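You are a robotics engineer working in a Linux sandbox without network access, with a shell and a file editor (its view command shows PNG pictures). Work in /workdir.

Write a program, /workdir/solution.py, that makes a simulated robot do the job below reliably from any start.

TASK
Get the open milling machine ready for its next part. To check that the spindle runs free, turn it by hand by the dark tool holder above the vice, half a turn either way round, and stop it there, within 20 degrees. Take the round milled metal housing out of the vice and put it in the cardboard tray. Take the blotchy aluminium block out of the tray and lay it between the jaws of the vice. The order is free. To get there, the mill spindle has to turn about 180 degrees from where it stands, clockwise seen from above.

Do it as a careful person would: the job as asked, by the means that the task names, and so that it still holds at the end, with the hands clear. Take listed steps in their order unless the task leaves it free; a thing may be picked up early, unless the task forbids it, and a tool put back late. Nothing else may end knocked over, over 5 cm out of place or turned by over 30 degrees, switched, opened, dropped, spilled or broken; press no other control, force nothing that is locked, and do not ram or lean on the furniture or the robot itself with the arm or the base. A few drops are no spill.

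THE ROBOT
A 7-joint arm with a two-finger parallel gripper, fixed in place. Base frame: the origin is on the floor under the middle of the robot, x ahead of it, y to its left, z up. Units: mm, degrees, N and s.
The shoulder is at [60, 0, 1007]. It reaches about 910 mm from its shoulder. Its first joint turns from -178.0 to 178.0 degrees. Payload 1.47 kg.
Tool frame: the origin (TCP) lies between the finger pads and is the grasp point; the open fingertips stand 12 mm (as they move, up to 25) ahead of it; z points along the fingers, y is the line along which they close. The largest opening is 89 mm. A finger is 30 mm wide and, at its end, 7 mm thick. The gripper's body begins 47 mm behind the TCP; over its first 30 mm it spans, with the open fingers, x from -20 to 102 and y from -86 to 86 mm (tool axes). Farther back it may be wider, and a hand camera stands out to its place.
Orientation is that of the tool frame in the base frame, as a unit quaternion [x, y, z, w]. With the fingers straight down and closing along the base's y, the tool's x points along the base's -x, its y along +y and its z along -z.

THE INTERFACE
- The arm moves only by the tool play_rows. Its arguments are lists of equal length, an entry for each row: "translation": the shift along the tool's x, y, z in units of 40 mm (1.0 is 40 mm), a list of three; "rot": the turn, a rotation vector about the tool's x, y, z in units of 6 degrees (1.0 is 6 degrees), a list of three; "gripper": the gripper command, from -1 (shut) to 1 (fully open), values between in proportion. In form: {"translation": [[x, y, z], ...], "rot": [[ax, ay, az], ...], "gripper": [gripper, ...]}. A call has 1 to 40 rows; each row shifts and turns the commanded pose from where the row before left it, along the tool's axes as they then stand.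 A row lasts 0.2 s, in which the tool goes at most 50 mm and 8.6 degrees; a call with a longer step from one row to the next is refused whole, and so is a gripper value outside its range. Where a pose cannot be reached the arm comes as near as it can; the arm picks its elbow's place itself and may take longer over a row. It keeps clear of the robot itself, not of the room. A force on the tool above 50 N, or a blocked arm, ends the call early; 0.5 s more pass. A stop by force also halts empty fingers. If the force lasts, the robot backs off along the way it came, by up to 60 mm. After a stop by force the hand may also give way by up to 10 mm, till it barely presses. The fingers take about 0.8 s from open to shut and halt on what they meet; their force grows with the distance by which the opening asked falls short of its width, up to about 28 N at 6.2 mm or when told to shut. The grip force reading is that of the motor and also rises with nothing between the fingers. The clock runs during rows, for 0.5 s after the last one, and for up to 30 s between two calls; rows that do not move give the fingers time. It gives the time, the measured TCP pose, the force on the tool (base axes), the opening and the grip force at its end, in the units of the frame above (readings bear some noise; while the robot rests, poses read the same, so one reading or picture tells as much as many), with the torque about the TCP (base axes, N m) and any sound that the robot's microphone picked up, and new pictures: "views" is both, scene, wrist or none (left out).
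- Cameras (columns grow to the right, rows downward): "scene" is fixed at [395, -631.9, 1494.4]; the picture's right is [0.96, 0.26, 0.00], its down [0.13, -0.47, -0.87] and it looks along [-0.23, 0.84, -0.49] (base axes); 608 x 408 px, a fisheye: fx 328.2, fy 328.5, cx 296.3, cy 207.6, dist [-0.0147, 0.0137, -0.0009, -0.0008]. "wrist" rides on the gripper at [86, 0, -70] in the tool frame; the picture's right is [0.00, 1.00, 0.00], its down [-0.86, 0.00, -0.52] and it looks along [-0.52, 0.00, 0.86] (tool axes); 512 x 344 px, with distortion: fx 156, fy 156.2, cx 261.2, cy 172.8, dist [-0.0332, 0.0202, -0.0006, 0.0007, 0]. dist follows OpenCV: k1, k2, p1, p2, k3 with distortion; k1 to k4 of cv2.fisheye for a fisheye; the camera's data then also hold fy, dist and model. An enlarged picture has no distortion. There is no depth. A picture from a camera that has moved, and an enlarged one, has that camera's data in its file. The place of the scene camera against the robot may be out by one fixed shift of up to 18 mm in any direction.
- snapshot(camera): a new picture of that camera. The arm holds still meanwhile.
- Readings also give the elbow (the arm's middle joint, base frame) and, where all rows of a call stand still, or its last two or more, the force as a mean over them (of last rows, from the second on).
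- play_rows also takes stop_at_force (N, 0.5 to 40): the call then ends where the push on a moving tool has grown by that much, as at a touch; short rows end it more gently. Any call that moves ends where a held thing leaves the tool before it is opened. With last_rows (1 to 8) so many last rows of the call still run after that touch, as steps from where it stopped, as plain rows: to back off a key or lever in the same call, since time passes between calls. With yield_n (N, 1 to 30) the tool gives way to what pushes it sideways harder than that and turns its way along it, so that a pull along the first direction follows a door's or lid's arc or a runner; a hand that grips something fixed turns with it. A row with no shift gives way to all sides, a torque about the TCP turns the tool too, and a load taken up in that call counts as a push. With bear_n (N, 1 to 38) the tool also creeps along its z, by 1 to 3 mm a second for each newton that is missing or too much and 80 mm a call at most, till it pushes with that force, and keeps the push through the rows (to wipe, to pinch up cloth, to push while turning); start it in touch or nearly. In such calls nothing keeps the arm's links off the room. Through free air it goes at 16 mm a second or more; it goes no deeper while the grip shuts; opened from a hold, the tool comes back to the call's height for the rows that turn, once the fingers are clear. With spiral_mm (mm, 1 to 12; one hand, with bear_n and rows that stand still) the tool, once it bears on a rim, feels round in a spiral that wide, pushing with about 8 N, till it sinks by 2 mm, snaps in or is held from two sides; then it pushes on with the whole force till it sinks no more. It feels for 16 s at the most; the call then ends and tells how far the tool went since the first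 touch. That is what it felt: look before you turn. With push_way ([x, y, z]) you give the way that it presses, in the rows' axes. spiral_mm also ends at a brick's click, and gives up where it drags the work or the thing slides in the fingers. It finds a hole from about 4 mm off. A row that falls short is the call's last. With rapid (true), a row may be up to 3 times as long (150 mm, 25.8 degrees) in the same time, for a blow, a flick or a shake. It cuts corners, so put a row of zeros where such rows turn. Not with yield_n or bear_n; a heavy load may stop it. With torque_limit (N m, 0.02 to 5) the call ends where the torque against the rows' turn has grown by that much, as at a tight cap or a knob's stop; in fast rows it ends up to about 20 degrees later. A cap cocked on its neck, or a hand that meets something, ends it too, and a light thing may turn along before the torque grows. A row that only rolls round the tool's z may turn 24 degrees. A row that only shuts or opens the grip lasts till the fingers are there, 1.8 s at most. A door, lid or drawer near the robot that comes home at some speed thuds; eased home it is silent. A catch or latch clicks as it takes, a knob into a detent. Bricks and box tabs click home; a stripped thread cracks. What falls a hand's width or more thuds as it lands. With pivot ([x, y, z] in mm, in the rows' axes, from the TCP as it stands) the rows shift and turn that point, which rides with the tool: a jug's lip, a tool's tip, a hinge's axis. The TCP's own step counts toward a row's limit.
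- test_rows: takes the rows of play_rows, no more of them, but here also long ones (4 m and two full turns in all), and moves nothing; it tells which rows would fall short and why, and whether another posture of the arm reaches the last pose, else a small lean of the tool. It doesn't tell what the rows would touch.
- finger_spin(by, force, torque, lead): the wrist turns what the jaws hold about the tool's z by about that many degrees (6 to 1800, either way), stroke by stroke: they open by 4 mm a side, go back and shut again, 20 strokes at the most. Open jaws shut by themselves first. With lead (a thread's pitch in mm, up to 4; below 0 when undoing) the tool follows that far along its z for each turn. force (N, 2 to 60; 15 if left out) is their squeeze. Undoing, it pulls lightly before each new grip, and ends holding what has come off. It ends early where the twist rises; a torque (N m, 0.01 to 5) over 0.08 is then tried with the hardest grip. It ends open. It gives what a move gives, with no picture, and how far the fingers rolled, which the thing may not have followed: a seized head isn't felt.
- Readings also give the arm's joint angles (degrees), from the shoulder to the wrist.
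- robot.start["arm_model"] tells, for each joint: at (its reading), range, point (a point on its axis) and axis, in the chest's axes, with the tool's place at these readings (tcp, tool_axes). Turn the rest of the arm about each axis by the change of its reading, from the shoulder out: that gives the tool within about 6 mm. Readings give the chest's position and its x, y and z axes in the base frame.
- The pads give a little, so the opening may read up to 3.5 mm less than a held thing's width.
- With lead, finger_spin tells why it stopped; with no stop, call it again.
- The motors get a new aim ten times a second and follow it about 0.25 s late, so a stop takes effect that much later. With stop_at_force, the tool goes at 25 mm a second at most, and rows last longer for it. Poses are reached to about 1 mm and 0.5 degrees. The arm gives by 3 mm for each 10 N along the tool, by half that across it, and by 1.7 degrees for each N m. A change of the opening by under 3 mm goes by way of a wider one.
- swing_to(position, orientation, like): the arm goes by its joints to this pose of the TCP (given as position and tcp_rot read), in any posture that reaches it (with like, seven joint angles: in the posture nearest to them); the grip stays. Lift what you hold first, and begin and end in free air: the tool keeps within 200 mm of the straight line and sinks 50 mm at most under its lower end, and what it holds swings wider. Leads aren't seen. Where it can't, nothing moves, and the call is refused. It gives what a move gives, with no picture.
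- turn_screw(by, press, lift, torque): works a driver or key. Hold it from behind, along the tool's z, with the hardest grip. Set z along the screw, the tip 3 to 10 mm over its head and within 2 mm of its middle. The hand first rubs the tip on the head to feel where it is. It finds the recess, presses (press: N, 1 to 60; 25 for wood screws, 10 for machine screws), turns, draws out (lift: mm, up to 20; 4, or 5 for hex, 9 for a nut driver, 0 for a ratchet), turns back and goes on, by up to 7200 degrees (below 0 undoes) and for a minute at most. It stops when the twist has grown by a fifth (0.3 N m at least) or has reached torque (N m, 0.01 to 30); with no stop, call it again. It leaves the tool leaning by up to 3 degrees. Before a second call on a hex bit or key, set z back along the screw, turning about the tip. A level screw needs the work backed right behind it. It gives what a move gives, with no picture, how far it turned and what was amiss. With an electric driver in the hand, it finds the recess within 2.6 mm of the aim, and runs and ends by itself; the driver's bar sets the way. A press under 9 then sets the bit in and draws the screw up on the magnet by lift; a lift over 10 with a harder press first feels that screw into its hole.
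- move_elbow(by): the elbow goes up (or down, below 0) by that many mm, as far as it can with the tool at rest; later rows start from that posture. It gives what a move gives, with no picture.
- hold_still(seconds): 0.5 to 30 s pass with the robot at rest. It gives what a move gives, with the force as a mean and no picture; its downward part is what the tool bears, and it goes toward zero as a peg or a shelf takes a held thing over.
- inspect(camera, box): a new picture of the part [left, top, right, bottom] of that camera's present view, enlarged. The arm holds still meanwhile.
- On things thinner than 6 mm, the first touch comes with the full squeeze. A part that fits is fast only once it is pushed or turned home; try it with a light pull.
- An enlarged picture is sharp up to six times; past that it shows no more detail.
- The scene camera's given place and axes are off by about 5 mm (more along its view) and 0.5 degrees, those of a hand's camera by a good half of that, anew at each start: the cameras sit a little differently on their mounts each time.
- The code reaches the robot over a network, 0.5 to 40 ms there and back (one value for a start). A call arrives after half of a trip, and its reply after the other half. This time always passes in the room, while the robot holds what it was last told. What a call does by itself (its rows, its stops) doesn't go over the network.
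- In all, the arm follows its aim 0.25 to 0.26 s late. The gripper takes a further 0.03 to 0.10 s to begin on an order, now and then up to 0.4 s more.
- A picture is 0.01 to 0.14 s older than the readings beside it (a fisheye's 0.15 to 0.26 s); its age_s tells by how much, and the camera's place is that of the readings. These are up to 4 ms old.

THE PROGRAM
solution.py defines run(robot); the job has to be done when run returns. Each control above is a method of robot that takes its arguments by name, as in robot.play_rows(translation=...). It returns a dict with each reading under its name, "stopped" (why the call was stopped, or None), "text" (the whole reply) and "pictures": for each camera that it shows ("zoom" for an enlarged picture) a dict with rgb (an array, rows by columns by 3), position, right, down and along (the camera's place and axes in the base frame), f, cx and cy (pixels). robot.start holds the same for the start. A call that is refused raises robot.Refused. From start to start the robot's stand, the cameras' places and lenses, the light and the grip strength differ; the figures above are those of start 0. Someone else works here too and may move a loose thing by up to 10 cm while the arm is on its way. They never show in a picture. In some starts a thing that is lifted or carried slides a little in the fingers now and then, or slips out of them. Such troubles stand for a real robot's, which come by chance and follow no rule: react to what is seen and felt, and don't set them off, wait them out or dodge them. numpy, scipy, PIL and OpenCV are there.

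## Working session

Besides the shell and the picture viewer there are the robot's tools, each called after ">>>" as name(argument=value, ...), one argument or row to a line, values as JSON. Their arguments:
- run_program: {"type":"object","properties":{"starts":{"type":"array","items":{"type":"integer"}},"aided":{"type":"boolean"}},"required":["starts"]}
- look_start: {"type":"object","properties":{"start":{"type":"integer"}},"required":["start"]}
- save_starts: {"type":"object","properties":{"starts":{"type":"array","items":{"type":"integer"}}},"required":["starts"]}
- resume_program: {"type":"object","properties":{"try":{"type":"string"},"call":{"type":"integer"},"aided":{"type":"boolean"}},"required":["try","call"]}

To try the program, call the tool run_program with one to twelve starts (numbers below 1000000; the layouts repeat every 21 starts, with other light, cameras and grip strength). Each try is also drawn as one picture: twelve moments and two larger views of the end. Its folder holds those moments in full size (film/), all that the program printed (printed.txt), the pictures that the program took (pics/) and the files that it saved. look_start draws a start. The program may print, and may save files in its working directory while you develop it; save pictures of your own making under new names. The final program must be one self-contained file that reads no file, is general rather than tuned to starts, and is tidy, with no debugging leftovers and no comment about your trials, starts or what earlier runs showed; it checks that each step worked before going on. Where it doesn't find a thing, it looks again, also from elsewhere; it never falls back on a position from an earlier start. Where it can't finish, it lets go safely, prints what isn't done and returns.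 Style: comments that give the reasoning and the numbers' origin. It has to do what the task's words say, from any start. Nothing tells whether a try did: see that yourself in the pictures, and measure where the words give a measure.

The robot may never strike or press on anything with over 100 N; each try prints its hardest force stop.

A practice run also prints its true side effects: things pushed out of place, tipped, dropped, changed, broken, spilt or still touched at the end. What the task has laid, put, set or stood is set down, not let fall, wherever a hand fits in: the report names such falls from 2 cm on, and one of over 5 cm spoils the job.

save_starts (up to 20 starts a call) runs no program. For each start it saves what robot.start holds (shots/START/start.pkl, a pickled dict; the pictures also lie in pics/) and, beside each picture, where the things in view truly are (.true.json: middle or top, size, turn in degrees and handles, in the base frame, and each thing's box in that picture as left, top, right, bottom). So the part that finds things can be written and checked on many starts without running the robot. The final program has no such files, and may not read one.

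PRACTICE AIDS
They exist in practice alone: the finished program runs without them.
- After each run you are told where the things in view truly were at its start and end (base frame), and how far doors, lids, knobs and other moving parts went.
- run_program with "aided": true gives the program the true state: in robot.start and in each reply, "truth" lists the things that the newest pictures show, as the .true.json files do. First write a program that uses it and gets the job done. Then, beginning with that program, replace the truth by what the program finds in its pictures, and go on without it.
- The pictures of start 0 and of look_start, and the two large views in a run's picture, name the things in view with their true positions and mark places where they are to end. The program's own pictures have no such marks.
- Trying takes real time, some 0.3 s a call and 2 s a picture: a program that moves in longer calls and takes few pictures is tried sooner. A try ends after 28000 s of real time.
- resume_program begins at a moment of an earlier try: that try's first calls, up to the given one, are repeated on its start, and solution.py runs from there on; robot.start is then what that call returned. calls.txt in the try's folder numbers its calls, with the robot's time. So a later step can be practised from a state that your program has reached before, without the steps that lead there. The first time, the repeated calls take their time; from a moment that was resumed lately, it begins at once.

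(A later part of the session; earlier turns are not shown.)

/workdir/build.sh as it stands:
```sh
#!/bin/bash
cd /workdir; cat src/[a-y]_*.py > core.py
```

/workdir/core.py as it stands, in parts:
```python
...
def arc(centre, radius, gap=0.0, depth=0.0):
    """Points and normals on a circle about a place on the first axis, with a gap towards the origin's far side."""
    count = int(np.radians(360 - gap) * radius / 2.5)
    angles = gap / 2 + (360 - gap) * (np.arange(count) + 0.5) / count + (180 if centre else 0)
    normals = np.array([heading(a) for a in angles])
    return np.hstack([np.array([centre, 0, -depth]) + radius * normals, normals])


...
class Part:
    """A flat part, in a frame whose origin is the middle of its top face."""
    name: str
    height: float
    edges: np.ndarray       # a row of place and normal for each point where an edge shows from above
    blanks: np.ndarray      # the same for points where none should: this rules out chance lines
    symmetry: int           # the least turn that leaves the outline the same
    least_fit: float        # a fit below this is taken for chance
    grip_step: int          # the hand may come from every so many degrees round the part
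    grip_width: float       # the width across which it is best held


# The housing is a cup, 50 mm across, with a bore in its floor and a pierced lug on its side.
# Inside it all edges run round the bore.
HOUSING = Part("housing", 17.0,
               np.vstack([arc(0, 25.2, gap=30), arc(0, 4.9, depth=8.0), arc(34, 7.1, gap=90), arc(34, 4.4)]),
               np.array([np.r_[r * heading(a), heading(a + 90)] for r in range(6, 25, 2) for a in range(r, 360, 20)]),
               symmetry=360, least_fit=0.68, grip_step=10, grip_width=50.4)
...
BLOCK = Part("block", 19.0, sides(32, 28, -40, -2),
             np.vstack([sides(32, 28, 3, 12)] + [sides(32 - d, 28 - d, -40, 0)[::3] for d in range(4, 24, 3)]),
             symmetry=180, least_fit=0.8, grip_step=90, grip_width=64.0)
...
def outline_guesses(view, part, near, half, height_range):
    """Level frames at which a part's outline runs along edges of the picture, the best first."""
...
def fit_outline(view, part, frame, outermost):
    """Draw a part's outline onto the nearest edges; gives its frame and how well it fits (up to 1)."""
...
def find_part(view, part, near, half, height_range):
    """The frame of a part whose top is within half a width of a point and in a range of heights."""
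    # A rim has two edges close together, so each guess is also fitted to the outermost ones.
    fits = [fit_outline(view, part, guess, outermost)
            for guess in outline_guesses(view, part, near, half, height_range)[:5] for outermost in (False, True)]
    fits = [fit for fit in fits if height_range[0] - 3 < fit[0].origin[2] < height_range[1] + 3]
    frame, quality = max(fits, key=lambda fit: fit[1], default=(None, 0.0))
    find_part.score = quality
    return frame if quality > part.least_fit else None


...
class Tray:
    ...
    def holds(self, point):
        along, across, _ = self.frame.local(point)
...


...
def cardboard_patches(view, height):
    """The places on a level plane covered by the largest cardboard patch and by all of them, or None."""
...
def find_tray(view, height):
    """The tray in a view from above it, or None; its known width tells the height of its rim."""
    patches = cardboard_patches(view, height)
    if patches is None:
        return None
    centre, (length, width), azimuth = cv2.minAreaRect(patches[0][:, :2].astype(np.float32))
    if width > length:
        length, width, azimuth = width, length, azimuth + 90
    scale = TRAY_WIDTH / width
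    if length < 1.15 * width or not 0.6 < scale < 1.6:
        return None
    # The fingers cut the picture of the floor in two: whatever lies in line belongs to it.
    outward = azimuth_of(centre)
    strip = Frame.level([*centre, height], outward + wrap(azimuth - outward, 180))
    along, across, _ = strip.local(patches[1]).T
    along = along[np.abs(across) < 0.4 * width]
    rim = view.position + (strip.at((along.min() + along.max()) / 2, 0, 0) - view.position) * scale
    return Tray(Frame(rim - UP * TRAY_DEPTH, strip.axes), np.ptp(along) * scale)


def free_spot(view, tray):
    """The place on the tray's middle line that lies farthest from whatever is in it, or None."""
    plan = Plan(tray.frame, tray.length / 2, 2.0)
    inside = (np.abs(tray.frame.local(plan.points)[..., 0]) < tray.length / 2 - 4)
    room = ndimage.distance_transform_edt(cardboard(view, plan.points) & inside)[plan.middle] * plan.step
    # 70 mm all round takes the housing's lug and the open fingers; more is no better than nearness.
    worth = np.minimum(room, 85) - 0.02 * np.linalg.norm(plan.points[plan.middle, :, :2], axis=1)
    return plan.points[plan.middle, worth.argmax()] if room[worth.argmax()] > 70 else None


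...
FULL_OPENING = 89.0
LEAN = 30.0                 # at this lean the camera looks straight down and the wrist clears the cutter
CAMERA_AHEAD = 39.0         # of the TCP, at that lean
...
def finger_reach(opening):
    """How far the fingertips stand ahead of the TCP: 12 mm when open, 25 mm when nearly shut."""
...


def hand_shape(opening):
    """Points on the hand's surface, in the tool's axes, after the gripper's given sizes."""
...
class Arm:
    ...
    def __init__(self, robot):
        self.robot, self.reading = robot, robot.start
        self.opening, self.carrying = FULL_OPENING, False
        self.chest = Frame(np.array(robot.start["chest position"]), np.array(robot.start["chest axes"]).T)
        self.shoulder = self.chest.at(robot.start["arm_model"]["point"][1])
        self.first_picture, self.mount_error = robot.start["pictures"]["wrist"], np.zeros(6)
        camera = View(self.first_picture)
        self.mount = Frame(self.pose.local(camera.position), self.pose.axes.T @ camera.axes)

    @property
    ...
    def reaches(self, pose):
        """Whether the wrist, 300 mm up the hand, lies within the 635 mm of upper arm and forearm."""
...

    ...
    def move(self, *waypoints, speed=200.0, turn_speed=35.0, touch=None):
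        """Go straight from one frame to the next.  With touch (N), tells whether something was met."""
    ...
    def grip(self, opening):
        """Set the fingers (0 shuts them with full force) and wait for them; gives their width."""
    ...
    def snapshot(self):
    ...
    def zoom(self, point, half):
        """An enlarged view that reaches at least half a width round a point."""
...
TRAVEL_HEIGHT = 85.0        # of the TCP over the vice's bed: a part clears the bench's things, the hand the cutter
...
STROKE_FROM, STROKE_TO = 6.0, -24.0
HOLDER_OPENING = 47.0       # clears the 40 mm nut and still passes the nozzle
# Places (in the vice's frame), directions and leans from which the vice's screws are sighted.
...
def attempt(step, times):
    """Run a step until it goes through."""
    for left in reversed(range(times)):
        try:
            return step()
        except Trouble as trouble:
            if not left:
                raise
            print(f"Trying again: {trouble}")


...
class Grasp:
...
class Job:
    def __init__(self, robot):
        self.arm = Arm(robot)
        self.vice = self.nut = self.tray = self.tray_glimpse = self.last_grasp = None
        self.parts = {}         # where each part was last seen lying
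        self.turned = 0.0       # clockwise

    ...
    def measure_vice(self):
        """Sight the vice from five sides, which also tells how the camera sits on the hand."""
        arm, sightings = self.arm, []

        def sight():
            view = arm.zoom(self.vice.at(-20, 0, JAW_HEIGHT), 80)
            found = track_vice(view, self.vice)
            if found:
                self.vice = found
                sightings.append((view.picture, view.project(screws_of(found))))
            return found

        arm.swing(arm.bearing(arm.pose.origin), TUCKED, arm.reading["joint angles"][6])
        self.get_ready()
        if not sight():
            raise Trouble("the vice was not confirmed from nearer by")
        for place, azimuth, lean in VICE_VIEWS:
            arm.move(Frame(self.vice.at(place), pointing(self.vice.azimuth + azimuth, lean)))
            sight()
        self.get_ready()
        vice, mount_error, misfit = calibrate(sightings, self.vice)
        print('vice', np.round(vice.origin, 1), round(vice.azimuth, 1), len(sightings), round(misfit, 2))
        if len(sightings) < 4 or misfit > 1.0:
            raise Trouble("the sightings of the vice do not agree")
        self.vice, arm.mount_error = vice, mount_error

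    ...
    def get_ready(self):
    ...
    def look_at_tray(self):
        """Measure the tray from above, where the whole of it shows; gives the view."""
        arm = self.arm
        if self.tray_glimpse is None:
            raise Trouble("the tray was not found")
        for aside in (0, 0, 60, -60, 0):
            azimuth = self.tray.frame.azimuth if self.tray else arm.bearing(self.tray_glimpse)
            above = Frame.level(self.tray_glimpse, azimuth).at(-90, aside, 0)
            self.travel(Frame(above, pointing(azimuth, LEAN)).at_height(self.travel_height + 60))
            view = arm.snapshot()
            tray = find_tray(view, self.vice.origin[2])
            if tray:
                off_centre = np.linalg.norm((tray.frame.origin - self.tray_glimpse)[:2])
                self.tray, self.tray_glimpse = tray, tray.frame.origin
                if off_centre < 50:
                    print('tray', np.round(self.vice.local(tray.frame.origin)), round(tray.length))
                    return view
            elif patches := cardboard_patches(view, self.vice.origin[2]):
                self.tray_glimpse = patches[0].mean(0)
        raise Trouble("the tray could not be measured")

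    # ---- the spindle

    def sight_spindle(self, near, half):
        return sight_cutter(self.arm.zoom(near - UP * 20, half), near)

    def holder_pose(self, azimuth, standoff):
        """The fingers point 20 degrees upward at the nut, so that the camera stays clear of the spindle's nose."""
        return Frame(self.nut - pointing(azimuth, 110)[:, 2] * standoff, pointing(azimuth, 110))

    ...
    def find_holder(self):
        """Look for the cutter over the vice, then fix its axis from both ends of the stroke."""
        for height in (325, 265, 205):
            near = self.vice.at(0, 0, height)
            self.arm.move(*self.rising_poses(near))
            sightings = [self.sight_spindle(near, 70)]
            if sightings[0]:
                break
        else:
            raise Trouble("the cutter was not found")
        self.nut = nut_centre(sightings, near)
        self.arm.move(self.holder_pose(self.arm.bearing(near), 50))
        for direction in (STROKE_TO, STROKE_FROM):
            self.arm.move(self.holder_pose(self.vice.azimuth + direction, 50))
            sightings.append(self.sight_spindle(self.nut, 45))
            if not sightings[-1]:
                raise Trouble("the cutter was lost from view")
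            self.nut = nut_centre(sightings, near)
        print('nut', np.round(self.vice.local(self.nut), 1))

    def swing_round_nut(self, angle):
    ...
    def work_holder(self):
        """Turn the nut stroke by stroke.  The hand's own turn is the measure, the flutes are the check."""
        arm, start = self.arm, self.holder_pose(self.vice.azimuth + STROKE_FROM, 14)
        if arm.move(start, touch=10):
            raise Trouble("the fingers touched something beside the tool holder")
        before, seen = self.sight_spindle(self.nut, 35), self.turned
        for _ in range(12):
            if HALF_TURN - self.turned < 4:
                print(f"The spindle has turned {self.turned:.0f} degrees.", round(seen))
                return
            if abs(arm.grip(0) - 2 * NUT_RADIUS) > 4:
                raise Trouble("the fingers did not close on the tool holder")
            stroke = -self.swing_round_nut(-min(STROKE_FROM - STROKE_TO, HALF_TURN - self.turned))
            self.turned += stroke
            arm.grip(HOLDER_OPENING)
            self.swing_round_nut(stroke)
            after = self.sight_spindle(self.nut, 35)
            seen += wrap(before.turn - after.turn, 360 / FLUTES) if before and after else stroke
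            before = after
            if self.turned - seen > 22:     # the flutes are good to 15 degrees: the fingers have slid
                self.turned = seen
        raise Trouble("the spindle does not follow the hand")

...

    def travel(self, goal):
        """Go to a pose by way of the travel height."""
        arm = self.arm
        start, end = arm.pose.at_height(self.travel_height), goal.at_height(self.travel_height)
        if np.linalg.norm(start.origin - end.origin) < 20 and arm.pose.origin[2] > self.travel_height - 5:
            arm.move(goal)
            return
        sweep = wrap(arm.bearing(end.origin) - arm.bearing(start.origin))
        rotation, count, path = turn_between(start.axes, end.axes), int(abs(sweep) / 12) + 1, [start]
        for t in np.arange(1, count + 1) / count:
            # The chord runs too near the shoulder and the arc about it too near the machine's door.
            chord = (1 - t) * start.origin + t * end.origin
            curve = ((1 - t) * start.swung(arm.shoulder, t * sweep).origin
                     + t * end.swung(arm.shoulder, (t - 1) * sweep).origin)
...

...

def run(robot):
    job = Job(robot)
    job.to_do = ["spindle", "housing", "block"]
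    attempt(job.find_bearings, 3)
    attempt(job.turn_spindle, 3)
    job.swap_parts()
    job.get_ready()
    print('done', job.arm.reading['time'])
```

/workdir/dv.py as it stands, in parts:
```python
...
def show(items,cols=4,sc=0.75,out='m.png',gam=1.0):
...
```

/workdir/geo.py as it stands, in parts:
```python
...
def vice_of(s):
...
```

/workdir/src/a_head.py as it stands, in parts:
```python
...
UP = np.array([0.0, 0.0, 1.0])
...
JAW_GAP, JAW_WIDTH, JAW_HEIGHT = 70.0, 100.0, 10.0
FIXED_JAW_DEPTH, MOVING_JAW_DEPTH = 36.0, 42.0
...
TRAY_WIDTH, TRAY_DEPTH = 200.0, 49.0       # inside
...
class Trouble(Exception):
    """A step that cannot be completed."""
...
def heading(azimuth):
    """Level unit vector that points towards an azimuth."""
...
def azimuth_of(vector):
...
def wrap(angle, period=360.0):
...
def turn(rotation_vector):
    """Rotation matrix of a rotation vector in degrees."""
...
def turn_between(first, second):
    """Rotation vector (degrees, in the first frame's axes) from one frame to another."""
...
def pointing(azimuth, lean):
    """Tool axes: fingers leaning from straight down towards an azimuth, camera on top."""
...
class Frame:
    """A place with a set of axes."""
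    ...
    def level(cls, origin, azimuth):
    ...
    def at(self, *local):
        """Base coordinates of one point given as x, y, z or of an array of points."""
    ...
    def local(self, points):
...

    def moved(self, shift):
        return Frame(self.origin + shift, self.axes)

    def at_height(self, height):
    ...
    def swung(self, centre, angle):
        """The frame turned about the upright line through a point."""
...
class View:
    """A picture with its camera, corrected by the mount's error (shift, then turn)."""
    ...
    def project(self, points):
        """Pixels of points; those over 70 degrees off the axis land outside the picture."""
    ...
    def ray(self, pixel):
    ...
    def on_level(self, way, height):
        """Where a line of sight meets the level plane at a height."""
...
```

View /workdir/m.png

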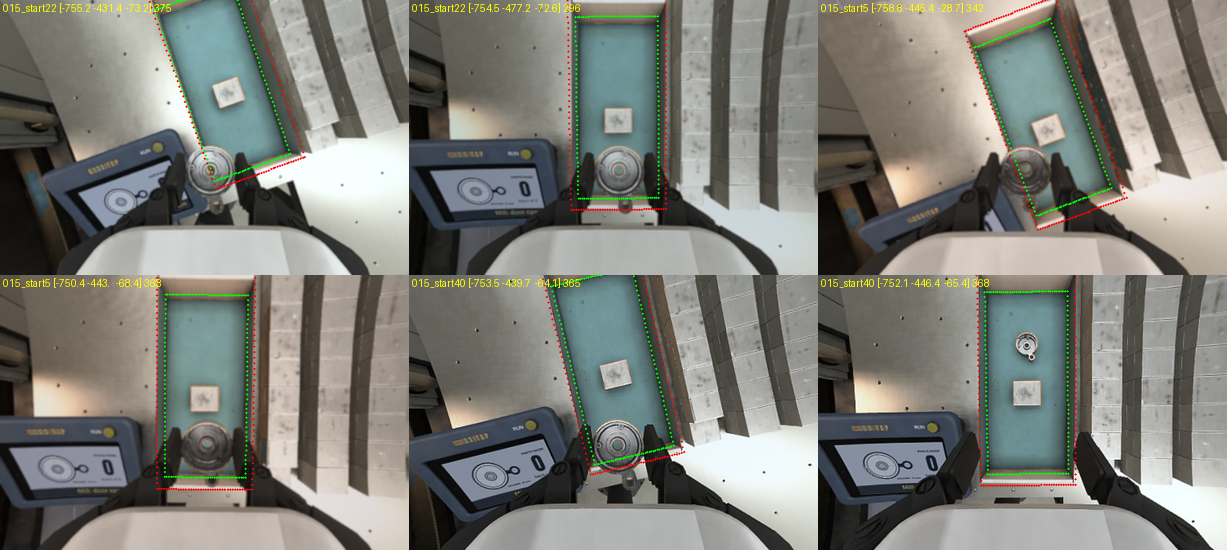

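```bash
cd /workdir && python - <<'E'
p='src/d_other.py'; s=open(p).read()
old=s[s.index("    # The fingers cut the picture of the floor in two"):s.index("def free_spot")]
new='''    outward = azimuth_of(centre)
    strip = Frame.level([*centre, height], outward + wrap(azimuth - outward, 180))
    rim = view.position + (strip.origin - view.position) * scale
    floor = Frame(rim - UP * TRAY_DEPTH, strip.axes)
    # The end walls are white, so the ends seen are the floor's.  The fingers may cut its picture
    # in two: whatever lies in line belongs to it.
    in_line = patches[1][np.abs(strip.local(patches[1])[:, 1]) < 0.4 * width] - view.position
    along = floor.local(view.position + in_line * (floor.origin - view.position)[2] / in_line[0, 2])[:, 0]
    return Tray(Frame(floor.at((along.min() + along.max()) / 2, 0, 0), floor.axes), np.ptp(along))


'''
s=s.replace(old,new); open(p,'w').write(s)

p='src/c_parts.py'; s=open(p).read()
s=s.replace('''    """Points and normals on a circle about a place on the first axis, with a gap towards the origin's far side."""''','''    """Points and normals on a circle about a place on the first axis; the gap is where lug and cup join."""''')
s=s.replace("    find_part.score = quality\n","    find_part.score = quality  # DEV\n")
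open(p,'w').write(s)

p='src/f_job.py'; s=open(p).read()
s=s.replace("HOLDER_OPENING = 47.0 ","HOLDER_OPENING = 49.0 ")
s=s.replace('''    """Run a step until it goes through."""''','''    """Run a step until it goes through.  A part that has slipped must first be found again."""''')
s=s.replace("            if not left:\n                raise\n            print","            if not left or isinstance(trouble, Slipped):\n                raise\n            print")
s=s.replace('''        self.vice = self.nut = self.tray = self.tray_glimpse = self.last_grasp = None
        self.parts = {}         # where each part was last seen lying
''','''        self.vice = self.nut = self.tray = self.tray_glimpse = None
        self.parts = {}         # where each part was last seen lying
        self.taken_at = None    # the tool's pose when it took the part that it holds
        self.in_hand = None     # that part's frame in the tool's axes
        self.blocked = []       # grasps on the way to which the hand touched something
''')
s=s.replace("        print('vice', np.round(vice.origin, 1), round(vice.azimuth, 1), len(sightings), round(misfit, 2))\n","        print('vice', np.round(vice.origin, 1), round(vice.azimuth, 1), len(sightings), round(misfit, 2))  # DEV\n")
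s=s.replace("        print('nut', np.round(self.vice.local(self.nut), 1))\n","        print('nut', np.round(self.vice.local(self.nut)))  # DEV\n")
s=s.replace('''                print(f"The spindle has turned {self.turned:.0f} degrees.", round(seen))\n''','''                print('turned', round(self.turned), round(seen))  # DEV\n''')
old=s[s.index("        for aside in (0, 0, 60, -60, 0):"):s.index("    # ---- the spindle")]
new='''        for aside in (0, 0, 0, 20, -20, 0):
            azimuth = self.tray.frame.azimuth if self.tray else arm.bearing(self.tray_glimpse)
            above = Frame.level(self.tray_glimpse, azimuth).at(-90, aside, 0)
            self.travel(Frame(above, pointing(azimuth, LEAN)).at_height(self.travel_height + 60))
            view = arm.snapshot()
            tray = find_tray(view, self.vice.origin[2])
            if tray:
                self.tray, self.tray_glimpse = tray, tray.frame.origin
                # Only from over its middle line do both long walls show up to the rim.
                along, across, _ = tray.frame.local(above)
                if abs(along + 90) < 60 and abs(across) < 30 and abs(wrap(tray.frame.azimuth - azimuth)) < 12:
                    print('tray', np.round(self.vice.local(tray.frame.origin)), round(tray.length))  # DEV
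                    return view
            elif patches := cardboard_patches(view, self.vice.origin[2]):
                self.tray_glimpse = patches[0].mean(0)
        raise Trouble("the tray could not be measured")

'''
s=s.replace(old,new)
s=s[:s.index("    def travel(self, goal):")]+'''    def route(self, start, end):
        """Frames on the way from one to another, about 12 degrees round the shoulder apart."""
        arm = self.arm
        sweep = wrap(arm.bearing(end.origin) - arm.bearing(start.origin))
        rotation, way = turn_between(start.axes, end.axes), []
        for t in np.linspace(0, 1, int(abs(sweep) / 12) + 2):
            # The chord runs too near the shoulder and the arc about it too near the machine's door.
            chord = (1 - t) * start.origin + t * end.origin
            curve = ((1 - t) * start.swung(arm.shoulder, t * sweep).origin
                     + t * end.swung(arm.shoulder, (t - 1) * sweep).origin)
            way.append(Frame(0.4 * chord + 0.6 * curve, start.axes @ turn(t * rotation)))
        return way

    def travel(self, goal):
        """Go to a pose by way of the travel height."""
        arm = self.arm
        start, end = arm.pose.at_height(self.travel_height), goal.at_height(self.travel_height)
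        is_up = arm.pose.origin[2] > self.travel_height - 5
        way = [] if is_up and np.linalg.norm(start.origin - end.origin) < 60 else self.route(start, end)
        arm.move(*way, goal, speed=150.0 if arm.carrying else 200.0)

    def obstacles(self, but=None):
        """What the hand must keep off, as a frame and two opposite corners for each box."""
        gap, side = JAW_GAP / 2, JAW_WIDTH / 2
        boxes = [(self.vice, (-gap - FIXED_JAW_DEPTH, -side, 0), (-gap, side, JAW_HEIGHT)),
                 (self.vice, (gap, -side, 0), (gap + MOVING_JAW_DEPTH, side, JAW_HEIGHT)),
                 (self.vice, (-75, -side, -70), (150, side, 0)),        # its body and screw
                 (self.vice, (-40, -78, -70), (55, 78, -45))]           # its clamps
        if self.nut is not None:
            spindle = Frame(self.nut, self.vice.axes)
            boxes += [(spindle, (-8, -8, -58), (8, 8, 0)), (spindle, (-30, -30, -15), (30, 30, 150))]
        if self.tray:
            x, y, z = self.tray.length / 2, TRAY_WIDTH / 2, TRAY_DEPTH
            walls = [((-x, y, -z), (x, y + 40, z)), ((-x, -y - 40, -z), (x, -y, z)),
                     ((x, -y, -z), (x + 40, y, z)), ((-x - 40, -y, -z), (-x, y, z))]
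            boxes += [(self.tray.frame, *wall) for wall in walls]
        for part in (HOUSING, BLOCK):
            if part is not but and part.name in self.parts:
                boxes.append((self.parts[part.name], part.underside.min(0), part.edges[:, :3].max(0)))
        return boxes

    def clearance(self, pose, shape, but=None):
        """The least distance from points on the hand to an obstacle."""
        points = pose.at(shape)
        gaps = [np.maximum(0, np.maximum(low - frame.local(points), frame.local(points) - high))
                for frame, low, high in self.obstacles(but)]
        return np.linalg.norm(gaps, axis=-1).min()

    # ---- finding a part

    def look_down_on(self, point):
        """Bring the camera over a point, or as near to that as the spindle and the arm's reach allow."""
        bearing = self.arm.bearing(point)
        for back in CAMERA_AHEAD + np.arange(0, 200, 20):
            pose = Frame(point - heading(bearing) * back, pointing(bearing, LEAN)).at_height(self.travel_height)
            if self.arm.reaches(pose) and self.clearance(pose, hand_shape(FULL_OPENING)) > 15:
                self.travel(pose)
                return True
        return False

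    def examine(self, part, top, half, spread):
        """A part whose top is near a point (within half a width, and a spread in height), or None."""
        view = self.arm.zoom(top, half + 43)
        found = find_part(view, part, top, half, (top[2] - spread, top[2] + spread))
        return found if found and not self.beyond_tray(found.origin) else None

    def beyond_tray(self, point):
        """Blocks of the same kind are stacked on the far side of the tray, where no part is carried."""
        if not self.tray:
            return False
        across = self.tray.frame.local([point, self.vice.origin])[:, 1]
        return across[0] * np.sign(across[1]) < -TRAY_WIDTH / 2

    def scan(self, part, top, heights):
        """Seek a part in a wide view, and test the best guesses in enlarged ones."""
        view, tested = self.arm.zoom(top, 135), []
        for guess in outline_guesses(view, part, top, 100, heights):
            pixel = view.project(guess.origin)
            if len(tested) < 4 and all(np.linalg.norm(pixel - other) > 10 for other in tested):
                tested.append(pixel)
                found = self.examine(part, guess.origin, 12, 0.08 * (view.position - guess.origin)[2])
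                if found:
                    return found
        return None

    def hiding_places(self, point):
        """Where a part last seen at a point may lie: places, with how far under and over each."""
        if self.tray and self.tray.holds(point):
            self.look_at_tray()
            floor, last = self.tray.frame, self.tray.length / 2 - 80
            for along in (0, -100, 100, -200, 200):
                yield floor.at(np.clip(floor.local(point)[0] + along, -last, last), 0, 0), (-12, 30)
        # A lost part lies under the way that it was carried: from the jaws' tops to the door's sill.
        bed = self.vice.origin[2]
        here = Frame(point, self.vice.axes).at_height(bed).origin
        places = [here, self.vice.at(0, 90, 0), self.vice.at(90, 0, 0), self.vice.at(-90, 0, 0)]
        if self.tray_glimpse is not None:
            way = self.route(self.vice, Frame(self.tray_glimpse, self.vice.axes).at_height(bed))
            places += [frame.origin for frame in way]
        for place in sorted(places, key=lambda place: np.linalg.norm(place - here))[:8]:
            yield place, (-150, 25)

    def search(self, part, point):
        """Find a part at or about a point, looking from several places."""
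        self.parts.pop(part.name, None)
        for place, heights in self.hiding_places(point):
            if self.look_down_on(place):
                top = place + UP * part.height
                found = self.examine(part, top, 35, 12) or self.scan(part, top, top[2] + np.array(heights))
                if found:
                    self.parts[part.name] = found
                    print('found', part.name, np.round(self.vice.local(found.origin)), round(wrap(found.azimuth - self.vice.azimuth)), round(find_part.score, 2))  # DEV
                    return found
        raise Trouble(f"the {part.name} was not found")

    # ---- taking a part

    def grasps(self, part, frame):
        """Ways of taking a part, each with a cost; the best has the fingertips 3 mm over its support."""
        bearing, support = self.arm.bearing(frame.origin), frame.at(part.underside)[:, 2].min()
        for azimuth in frame.azimuth + np.arange(0, 360, part.grip_step):
            tried = [pose for pose in self.blocked if np.linalg.norm(pose.origin - frame.origin) < 40
                     and abs(wrap(pose.azimuth - azimuth)) < 25]
            if abs(wrap(azimuth - bearing)) > 85:
                continue
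            approach, axes = Frame.level(frame.origin, azimuth).at_height(support), pointing(azimuth, LEAN)
            along, across, _ = approach.local(frame.at(part.edges[:, :3])).T
            across = across[np.abs(along) < 22]                 # what comes between the fingers
            width, middle = np.ptp(across), (across.min() + across.max()) / 2
            cost = abs(wrap(azimuth - bearing)) + 5 * abs(width - part.grip_width) + 200 * len(tried)
            # The pads bear 2 mm ahead of the TCP; the lowest corner of a finger sets the height.
            corner = axes @ [-15, 0, finger_reach(width)]
            for lift, ahead, margin in product((0, 2, 4, 7), (0, 6, -6, 12), (9.0, 4.5)):
                place = approach.at(ahead - 2, middle, 3 + lift - corner[2])
                yield (cost + 10 * lift + 6 * abs(ahead) + 8 * (9 - margin),
                       Grasp(Frame(place, axes), width, min(width + 2 * margin, FULL_OPENING)))

    def plan_grasp(self, part, frame):
        """The cheapest grasp for which the hand has room, open and shut; sets the fingers for it."""
        for _, grasp in sorted(self.grasps(part, frame), key=lambda item: item[0]):
            shape = np.vstack([hand_shape(grasp.opening), hand_shape(grasp.width)])
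            if self.arm.reaches(grasp.pose) and self.clearance(grasp.pose, shape, but=part) > 1.5:
                self.arm.opening = grasp.opening
                return grasp
        raise Trouble(f"the fingers have no room round the {part.name}")

    def feel_towards(self, grasp, *waypoints):
        """Go slowly enough to stop at a touch; one that comes early counts against the grasp."""
        arm = self.arm
        if arm.move(*waypoints, touch=8) and np.linalg.norm(arm.pose.origin - waypoints[-1].origin) > 5:
            self.blocked.append(grasp.pose)
            raise Trouble("the hand touched something on its way to the part")

    def pick(self, part, frame):
        arm, grasp = self.arm, self.plan_grasp(part, frame)
        self.feel_towards(grasp, grasp.pose.at_height(self.travel_height), grasp.pose.moved(UP * 40))
        # A last look from close by: it is sharper, and shows if the part has been moved meanwhile.
        frame = self.examine(part, frame.origin, 12, 12)
        if not frame:
            raise Trouble(f"the {part.name} is no longer where it was seen")
        grasp = self.plan_grasp(part, frame)
        self.feel_towards(grasp, grasp.pose.moved(UP * 30), grasp.pose)
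        if not part.grip_width - 15 < arm.grip(0) < grasp.width + 4:
            raise Trouble(f"the fingers did not close on the {part.name}")
        print('grasp', np.round(self.vice.local(arm.pose.origin)), round(wrap(arm.pose.azimuth - self.vice.azimuth)), arm.width, round(find_part.score, 2), 'fz', arm.reading['ft_force'][2])  # DEV
        self.taken_at, self.in_hand, arm.carrying = arm.pose, arm.pose.relative(frame), True
        del self.parts[part.name]
        arm.move(arm.pose.moved(UP * 30), speed=50.0)
        arm.move(arm.pose.at_height(self.travel_height), speed=100.0)

    # ---- setting a part down

    def resting_pose(self, part, place, azimuth):
        """The tool's pose at which the part rests on a place, as level as the hand can lean."""
        upward = pointing(azimuth, LEAN) @ self.in_hand.axes[:, 2]
        axes = pointing(azimuth, LEAN + np.clip(np.degrees(np.arcsin(upward @ heading(azimuth))), -5, 15))
        underside = self.in_hand.at(part.underside) @ axes.T
        middle = axes @ self.in_hand.at(0, 0, -part.height)
        return Frame(place - [*middle[:2], underside[:, 2].min()], axes)

    def lower(self, pose):
        """Bring the part down gently on to where it should rest; gives how much higher it was stopped."""
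        arm = self.arm
        self.travel(pose.at_height(self.travel_height))
        if not (arm.move(pose.moved(UP * 15), touch=4) or arm.move(pose.moved(-UP * 20), speed=12.0, touch=4)):
            raise Trouble("nothing was felt under the part")
        print('touch', round(arm.pose.origin[2] - pose.origin[2], 1))  # DEV
        return arm.pose.origin[2] - pose.origin[2]

    def release(self):
        self.arm.grip(min(self.arm.width + 16, FULL_OPENING))
        self.arm.move(self.arm.pose.moved(UP * 30), speed=100.0)

    def lower_into_tray(self, part):
        spot = free_spot(self.look_at_tray(), self.tray)
        if spot is None:
            raise Trouble("there is no free place in the tray")
        # The floor's height is seen to within 8 mm; the rim and a block's top are higher.
        if self.lower(self.resting_pose(part, spot, self.tray.frame.azimuth)) > 16:
            raise Trouble(f"the {part.name} met something above the tray's floor")

    def measure_in_hand(self, part):
        """See how the part sits in the fingers, over the dark table: the jaws' glare would hide its edges."""
        arm = self.arm
        for x, y in ((-10, -110), (-50, -140), (-10, 110)):
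            self.travel(Frame(self.vice.at(x, y, TRAVEL_HEIGHT), pointing(self.vice.azimuth, LEAN)))
            held = Frame(arm.pose.at(self.in_hand.origin), arm.pose.axes @ self.in_hand.axes)
            found = find_held_part(arm.zoom(held.origin, 55), part, held, arm.pose)
            print('hand', found and np.round(self.vice.local(found.origin) - self.vice.local(held.origin)), found and round(np.degrees(np.arcsin(found.axes[:, 2] @ self.vice.axes[:, 0]))), round(find_part.score, 2))  # DEV
            if found:
                self.in_hand = arm.pose.relative(found)
                return

    def lower_into_vice(self, part):
        self.measure_in_hand(part)
        skew = wrap(azimuth_of(pointing(0, LEAN) @ self.in_hand.axes[:, 0]), 90)
        if self.lower(self.resting_pose(part, self.vice.origin, self.vice.azimuth - skew)) > 0.65 * JAW_HEIGHT:
            raise Trouble(f"the {part.name} came down on a jaw")

    def lies_in_tray(self, part, frame):
        return self.tray.holds(frame.origin) and self.tray.frame.local(frame.origin)[2] < part.height + 14

    def lies_in_vice(self, part, frame):
        along, across, _ = self.vice.local(frame.at(part.edges[:, :3])).T
        return (np.abs(along).max() < JAW_GAP / 2 + 2 and np.abs(across).max() < JAW_WIDTH / 2 + 2
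                and abs(self.vice.local(frame.origin)[2] - part.height) < 0.5 * JAW_HEIGHT)

    def let_go(self):
        """Empty the hand and lift it clear; a part is set down where it was taken up."""
        arm = self.arm
        if arm.carrying:
            self.lower(self.taken_at)
        if arm.pose.origin[2] < self.travel_height - 5:
            if arm.opening == 0:
                self.release()
            arm.move(arm.pose.at_height(self.travel_height), speed=100.0)
        arm.grip(FULL_OPENING)

    def transfer(self, part, point, lower_into, in_place):
        """Find a part, move it, and look that it lies right; after a mishap, start from where it then is."""
        arm, set_down = self.arm, False
        for _ in range(10):
            frame = self.search(part, point)
            if set_down and in_place(part, frame):
                return
            point, set_down = frame.origin, False
            try:
                try:
                    self.pick(part, frame)
                    attempt(lambda: lower_into(part), 3)
                    self.release()
                    point, set_down = arm.pose.origin, True
                finally:
                    self.let_go()
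            except Trouble as trouble:
                print(f"Trying again: {trouble}")
                if isinstance(trouble, Slipped):
                    point = arm.pose.origin
        raise Trouble(f"the {part.name} could not be moved")

    def unload(self):
        self.transfer(HOUSING, self.vice.origin, self.lower_into_tray, self.lies_in_tray)

    def load(self):
        self.transfer(BLOCK, self.tray.frame.origin, self.lower_into_vice, self.lies_in_vice)
'''
open(p,'w').write(s)

open('src/g_run.py','w').write('''

def run(robot):
    job = Job(robot)
    spindle, housing, block = to_do = ["turning the spindle", "putting the housing in the tray",
                                       "laying the block in the vice"]

    def carry_out(name, step):
        try:
            step()
        except (Trouble, robot.Refused) as trouble:
            print(f"Gave up {name}: {trouble}")
            return False
        if name in to_do:
            to_do.remove(name)
        return True

    if carry_out("finding the vice", lambda: attempt(job.find_bearings, 3)):
        carry_out(spindle, lambda: attempt(job.turn_spindle, 3))
        if carry_out(housing, job.unload):      # the block only goes into an empty vice
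            carry_out(block, job.load)
        carry_out("drawing back", job.withdraw)
    print("Not done: " + "; ".join(to_do) if to_do else "The machine is ready.")
    print(job.arm.reading['time'])  # DEV
''')
s=open(p).read()
s+='''
    def withdraw(self):
        """End with an empty, open hand, clear of everything."""
        self.let_go()
        self.look_down_on(self.vice.origin)
        self.get_ready()
'''
open(p,'w').write(s)

p='src/a_head.py'; s=open(p).read()
s=s.replace('''    def moved(self, shift):''','''    def relative(self, other):
        """Another frame as this one sees it."""
        return Frame(self.local(other.origin), self.axes.T @ other.axes)

    def moved(self, shift):''')
open(p,'w').write(s)
p='src/e_arm.py'; s=open(p).read()
s=s.replace('''        camera = View(self.first_picture)
        self.mount = Frame(self.pose.local(camera.position), self.pose.axes.T @ camera.axes)
''','''        camera = View(self.first_picture)
        self.mount = self.pose.relative(Frame(camera.position, camera.axes))
''')
open(p,'w').write(s)
p='src/c_parts.py'; s=open(p).read()
s=s.replace('''    grip_width: float       # the width across which it is best held
''','''    grip_width: float       # the width across which it is best held

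    @property
    def underside(self):
        return self.edges[:, :3] * [1, 1, 0] - UP * self.height
''')
s+='''

def find_held_part(view, part, expected, tool):
    """The frame of a part in the fingers, or None.  It can only have slid or turned along their pads."""
    side = tool.axes[:, 1]
    guesses = [Frame(expected.origin + np.cross(UP, side) * ahead - UP * down, turn(side * pitch) @ expected.axes)
               for ahead, down, pitch in product(range(-12, 13, 4), (0, 7), (-14, 0, 14))]
    fits = [fit_outline(view, part, guess, False) for guess in guesses]
    fits = [(frame, quality) for frame, quality in fits if abs(tool.local(frame.origin)[1]) < 3]
    frame, quality = max(fits, key=lambda fit: fit[1], default=(None, 0.0))
    find_part.score = quality  # DEV
    return frame if quality > part.least_fit - 0.1 else None    # the fingers' shadows hide some of its edges
'''
open(p,'w').write(s)
E
./build.sh && cp core.py solution.py && python -c "import solution" && cat > t22.py <<'E'
from off import *
import glob
o,M=geo.vice_of(7); T=Frame(o+[0,0,930],M)
for f in sorted(glob.glob('runs/015_start7/pics/*zoom.png'))[-12:][1::2]:
    V=View(geo.load(f)); top=V.on_level(V.ray((256,172)),947); t=time.time()
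    G=outline_guesses(V,HOUSING,top,100,top[2]+np.array([-150,25]))
    print(f[-12:-9],'%.1fs'%(time.time()-t),*[np.round(T.local(g.origin)) for g in G[:5]])
for run,names in (('015_start5',('142','144','146')),('015_start22',('113',)),('015_start40',('111',)),('014_start0',('113',))):
    s=int(run.split('start')[1]); o,M=geo.vice_of(s); T=Frame(o+[0,0,930],M)
    for n in names:
        V=View(geo.load(f'runs/{run}/pics/{n}_zoom.png')); top=V.on_level(V.ray((256,172)),997); t=time.time()
        tool=Frame(top,pointing(T.azimuth,30)); r=find_held_part(V,BLOCK,Frame.level(top,T.azimuth+90),tool)
        print(run,n,'%.1fs %.2f'%(time.time()-t,find_part.score),r and (T.local(r.origin),np.degrees(np.arcsin(T.axes.T@r.axes[:,2]))[:2]))
E
python t22.py
```

```text
089 3.0s [-187. -151. -115.] [-186. -151. -106.] [-184. -150.  -98.] [-180. -150.  -89.] [-189. -151. -124.]
093 2.9s [-183. -155.  -96.] [-186. -151. -105.] [-182. -157.  -88.] [-187. -150. -114.] [-187. -149. -123.]
097 3.1s [-183. -148.  -98.] [-186. -149. -106.] [-189. -155. -124.] [-187. -152. -115.] [-180. -144.  -89.]
100 3.0s [-187. -151. -106.] [-188. -151.  -98.] [-186. -151. -115.] [-189. -151.  -89.] [-183. -149. -124.]
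104 3.0s [-174. -151.  -89.] [-178. -151.  -98.] [-183. -150. -106.] [-189. -152. -115.] [-197. -152. -133.]
108 3.1s [-186. -151. -106.] [-186. -151.  -98.] [-186. -151. -115.] [-184. -153.  -90.] [-188. -149. -124.]
015_start5 142 0.3s 0.78 (array([  -4.7, -107.1,   59.9]), array([ 5.4, -0.9]))
015_start5 144 0.3s 0.69 None
015_start5 146 0.3s 0.78 (array([ -6.9, 116.7,  62.3]), array([3.4, 1.7]))
015_start22 113 0.3s 0.89 (array([ -11.1, -109.7,   57.7]), array([-1. ,  0.4]))
015_start40 111 0.3s 0.87 (array([   1.7, -114.2,   72.9]), array([ 2.7, -0.6]))
014_start0 113 0.3s 0.86 (array([  -7.4, -106.8,   67.9]), array([ 2.8, -0.1]))
```

```bash
cd /workdir && cat > t23.py <<'E'
from off import *
items=[]
for run,n in (('015_start5','142'),('015_start5','144'),('015_start22','113'),('014_start0','113')):
    s=int(run.split('start')[1]); o,M=geo.vice_of(s); T=Frame(o+[0,0,930],M)
    V=View(geo.load(f'runs/{run}/pics/{n}_zoom.png')); top=V.on_level(V.ray((256,172)),997)
    tool=Frame(top,pointing(T.azimuth,30)); side=tool.axes[:,1]; e=Frame.level(top,T.azimuth+90)
    G=[Frame(e.origin+np.cross(UP,side)*a-UP*d,turn(side*p)@e.axes) for a,d,p in product(range(-12,13,4),(0,7),(-14,-7,0,7,14))]
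    F=sorted([fit_outline(V,BLOCK,g,False) for g in G],key=lambda x:-x[1])
    print(run,n,*['%.2f/%.1f'%(q,np.degrees(np.arcsin(T.axes[:,0]@r.axes[:,2]))) for r,q in F[:10]])
    im=cv2.resize(V.rgb,None,fx=2,fy=2,interpolation=cv2.INTER_CUBIC)
    for p in V.project(F[0][0].at(BLOCK.edges[:,:3])): cv2.circle(im,tuple(int(2*x+1) for x in p),1,(0,255,0),-1)
    items.append((run,im[110:560,280:760]))
show(items,4,0.8)
E
python t23.py
```

```text
015_start5 142 0.78/5.4 0.76/5.3 0.76/5.3 0.75/3.9 0.75/4.1 0.75/5.2 0.75/5.4 0.75/5.5 0.73/5.4 0.73/5.2
015_start5 144 0.69/1.0 0.67/0.7 0.66/0.8 0.65/0.9 0.65/1.0 0.65/1.1 0.63/1.7 0.63/3.2 0.63/1.9 0.63/1.1
015_start22 113 0.89/-1.0 0.87/3.7 0.87/3.6 0.86/3.6 0.86/3.6 0.86/3.5 0.85/3.6 0.85/3.5 0.85/3.2 0.85/3.5
014_start0 113 0.86/2.5 0.86/2.6 0.86/2.8 0.86/2.8 0.86/2.7 0.86/2.7 0.86/2.7 0.86/2.6 0.86/2.7 0.86/2.6
```

View /workdir/m.png

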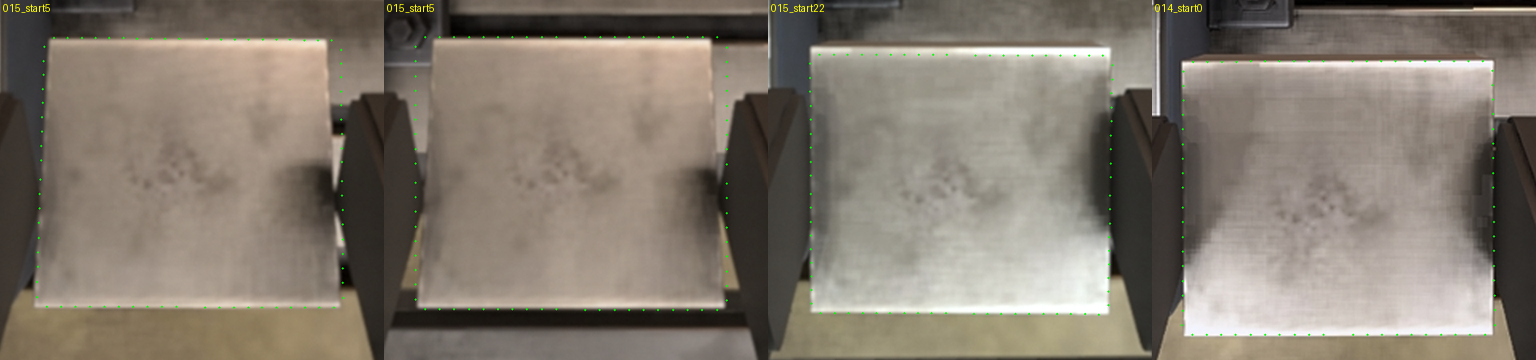

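```bash
cd /workdir && sed -i 's/(0,7),(-14,-7,0,7,14)/(0,4,8,12,16,20),(-14,-7,0,7,14,21)/; s/for r,q in F\[:10\]\])/for r,q in F[:10]],T.local(F[0][0].origin))/' t23.py && python t23.py
```

```text
015_start5 142 0.85/7.2 0.84/7.1 0.84/6.9 0.84/7.2 0.82/7.1 0.81/6.9 0.79/7.5 0.79/6.8 0.77/5.2 0.77/5.7 [  -4.8 -105.9   55.5]
015_start5 144 0.76/7.0 0.75/6.2 0.74/7.4 0.74/7.1 0.73/7.1 0.72/6.2 0.72/7.4 0.72/7.2 0.71/7.1 0.69/1.0 [ -43.9 -137.7   59.9]
015_start22 113 0.88/2.8 0.87/3.5 0.87/3.4 0.87/3.6 0.87/3.4 0.86/-1.7 0.86/3.5 0.86/3.4 0.86/3.6 0.86/3.6 [  -9.7 -109.7   58.1]
014_start0 113 0.86/2.6 0.86/2.6 0.86/2.7 0.86/2.7 0.86/2.7 0.86/2.8 0.86/2.8 0.86/2.5 0.86/2.6 0.86/2.7 [  -7.4 -106.9   67.9]
```

```bash
cd /workdir && sed -i 's/product(range(-12, 13, 4), (0, 7), (-14, 0, 14))/product(range(-12, 13, 4), range(0, 17, 4), (-16, -8, 0, 8, 16))/' src/c_parts.py && ./build.sh && cp core.py solution.py && python -c "import solution"
```

```text
(no output)
```

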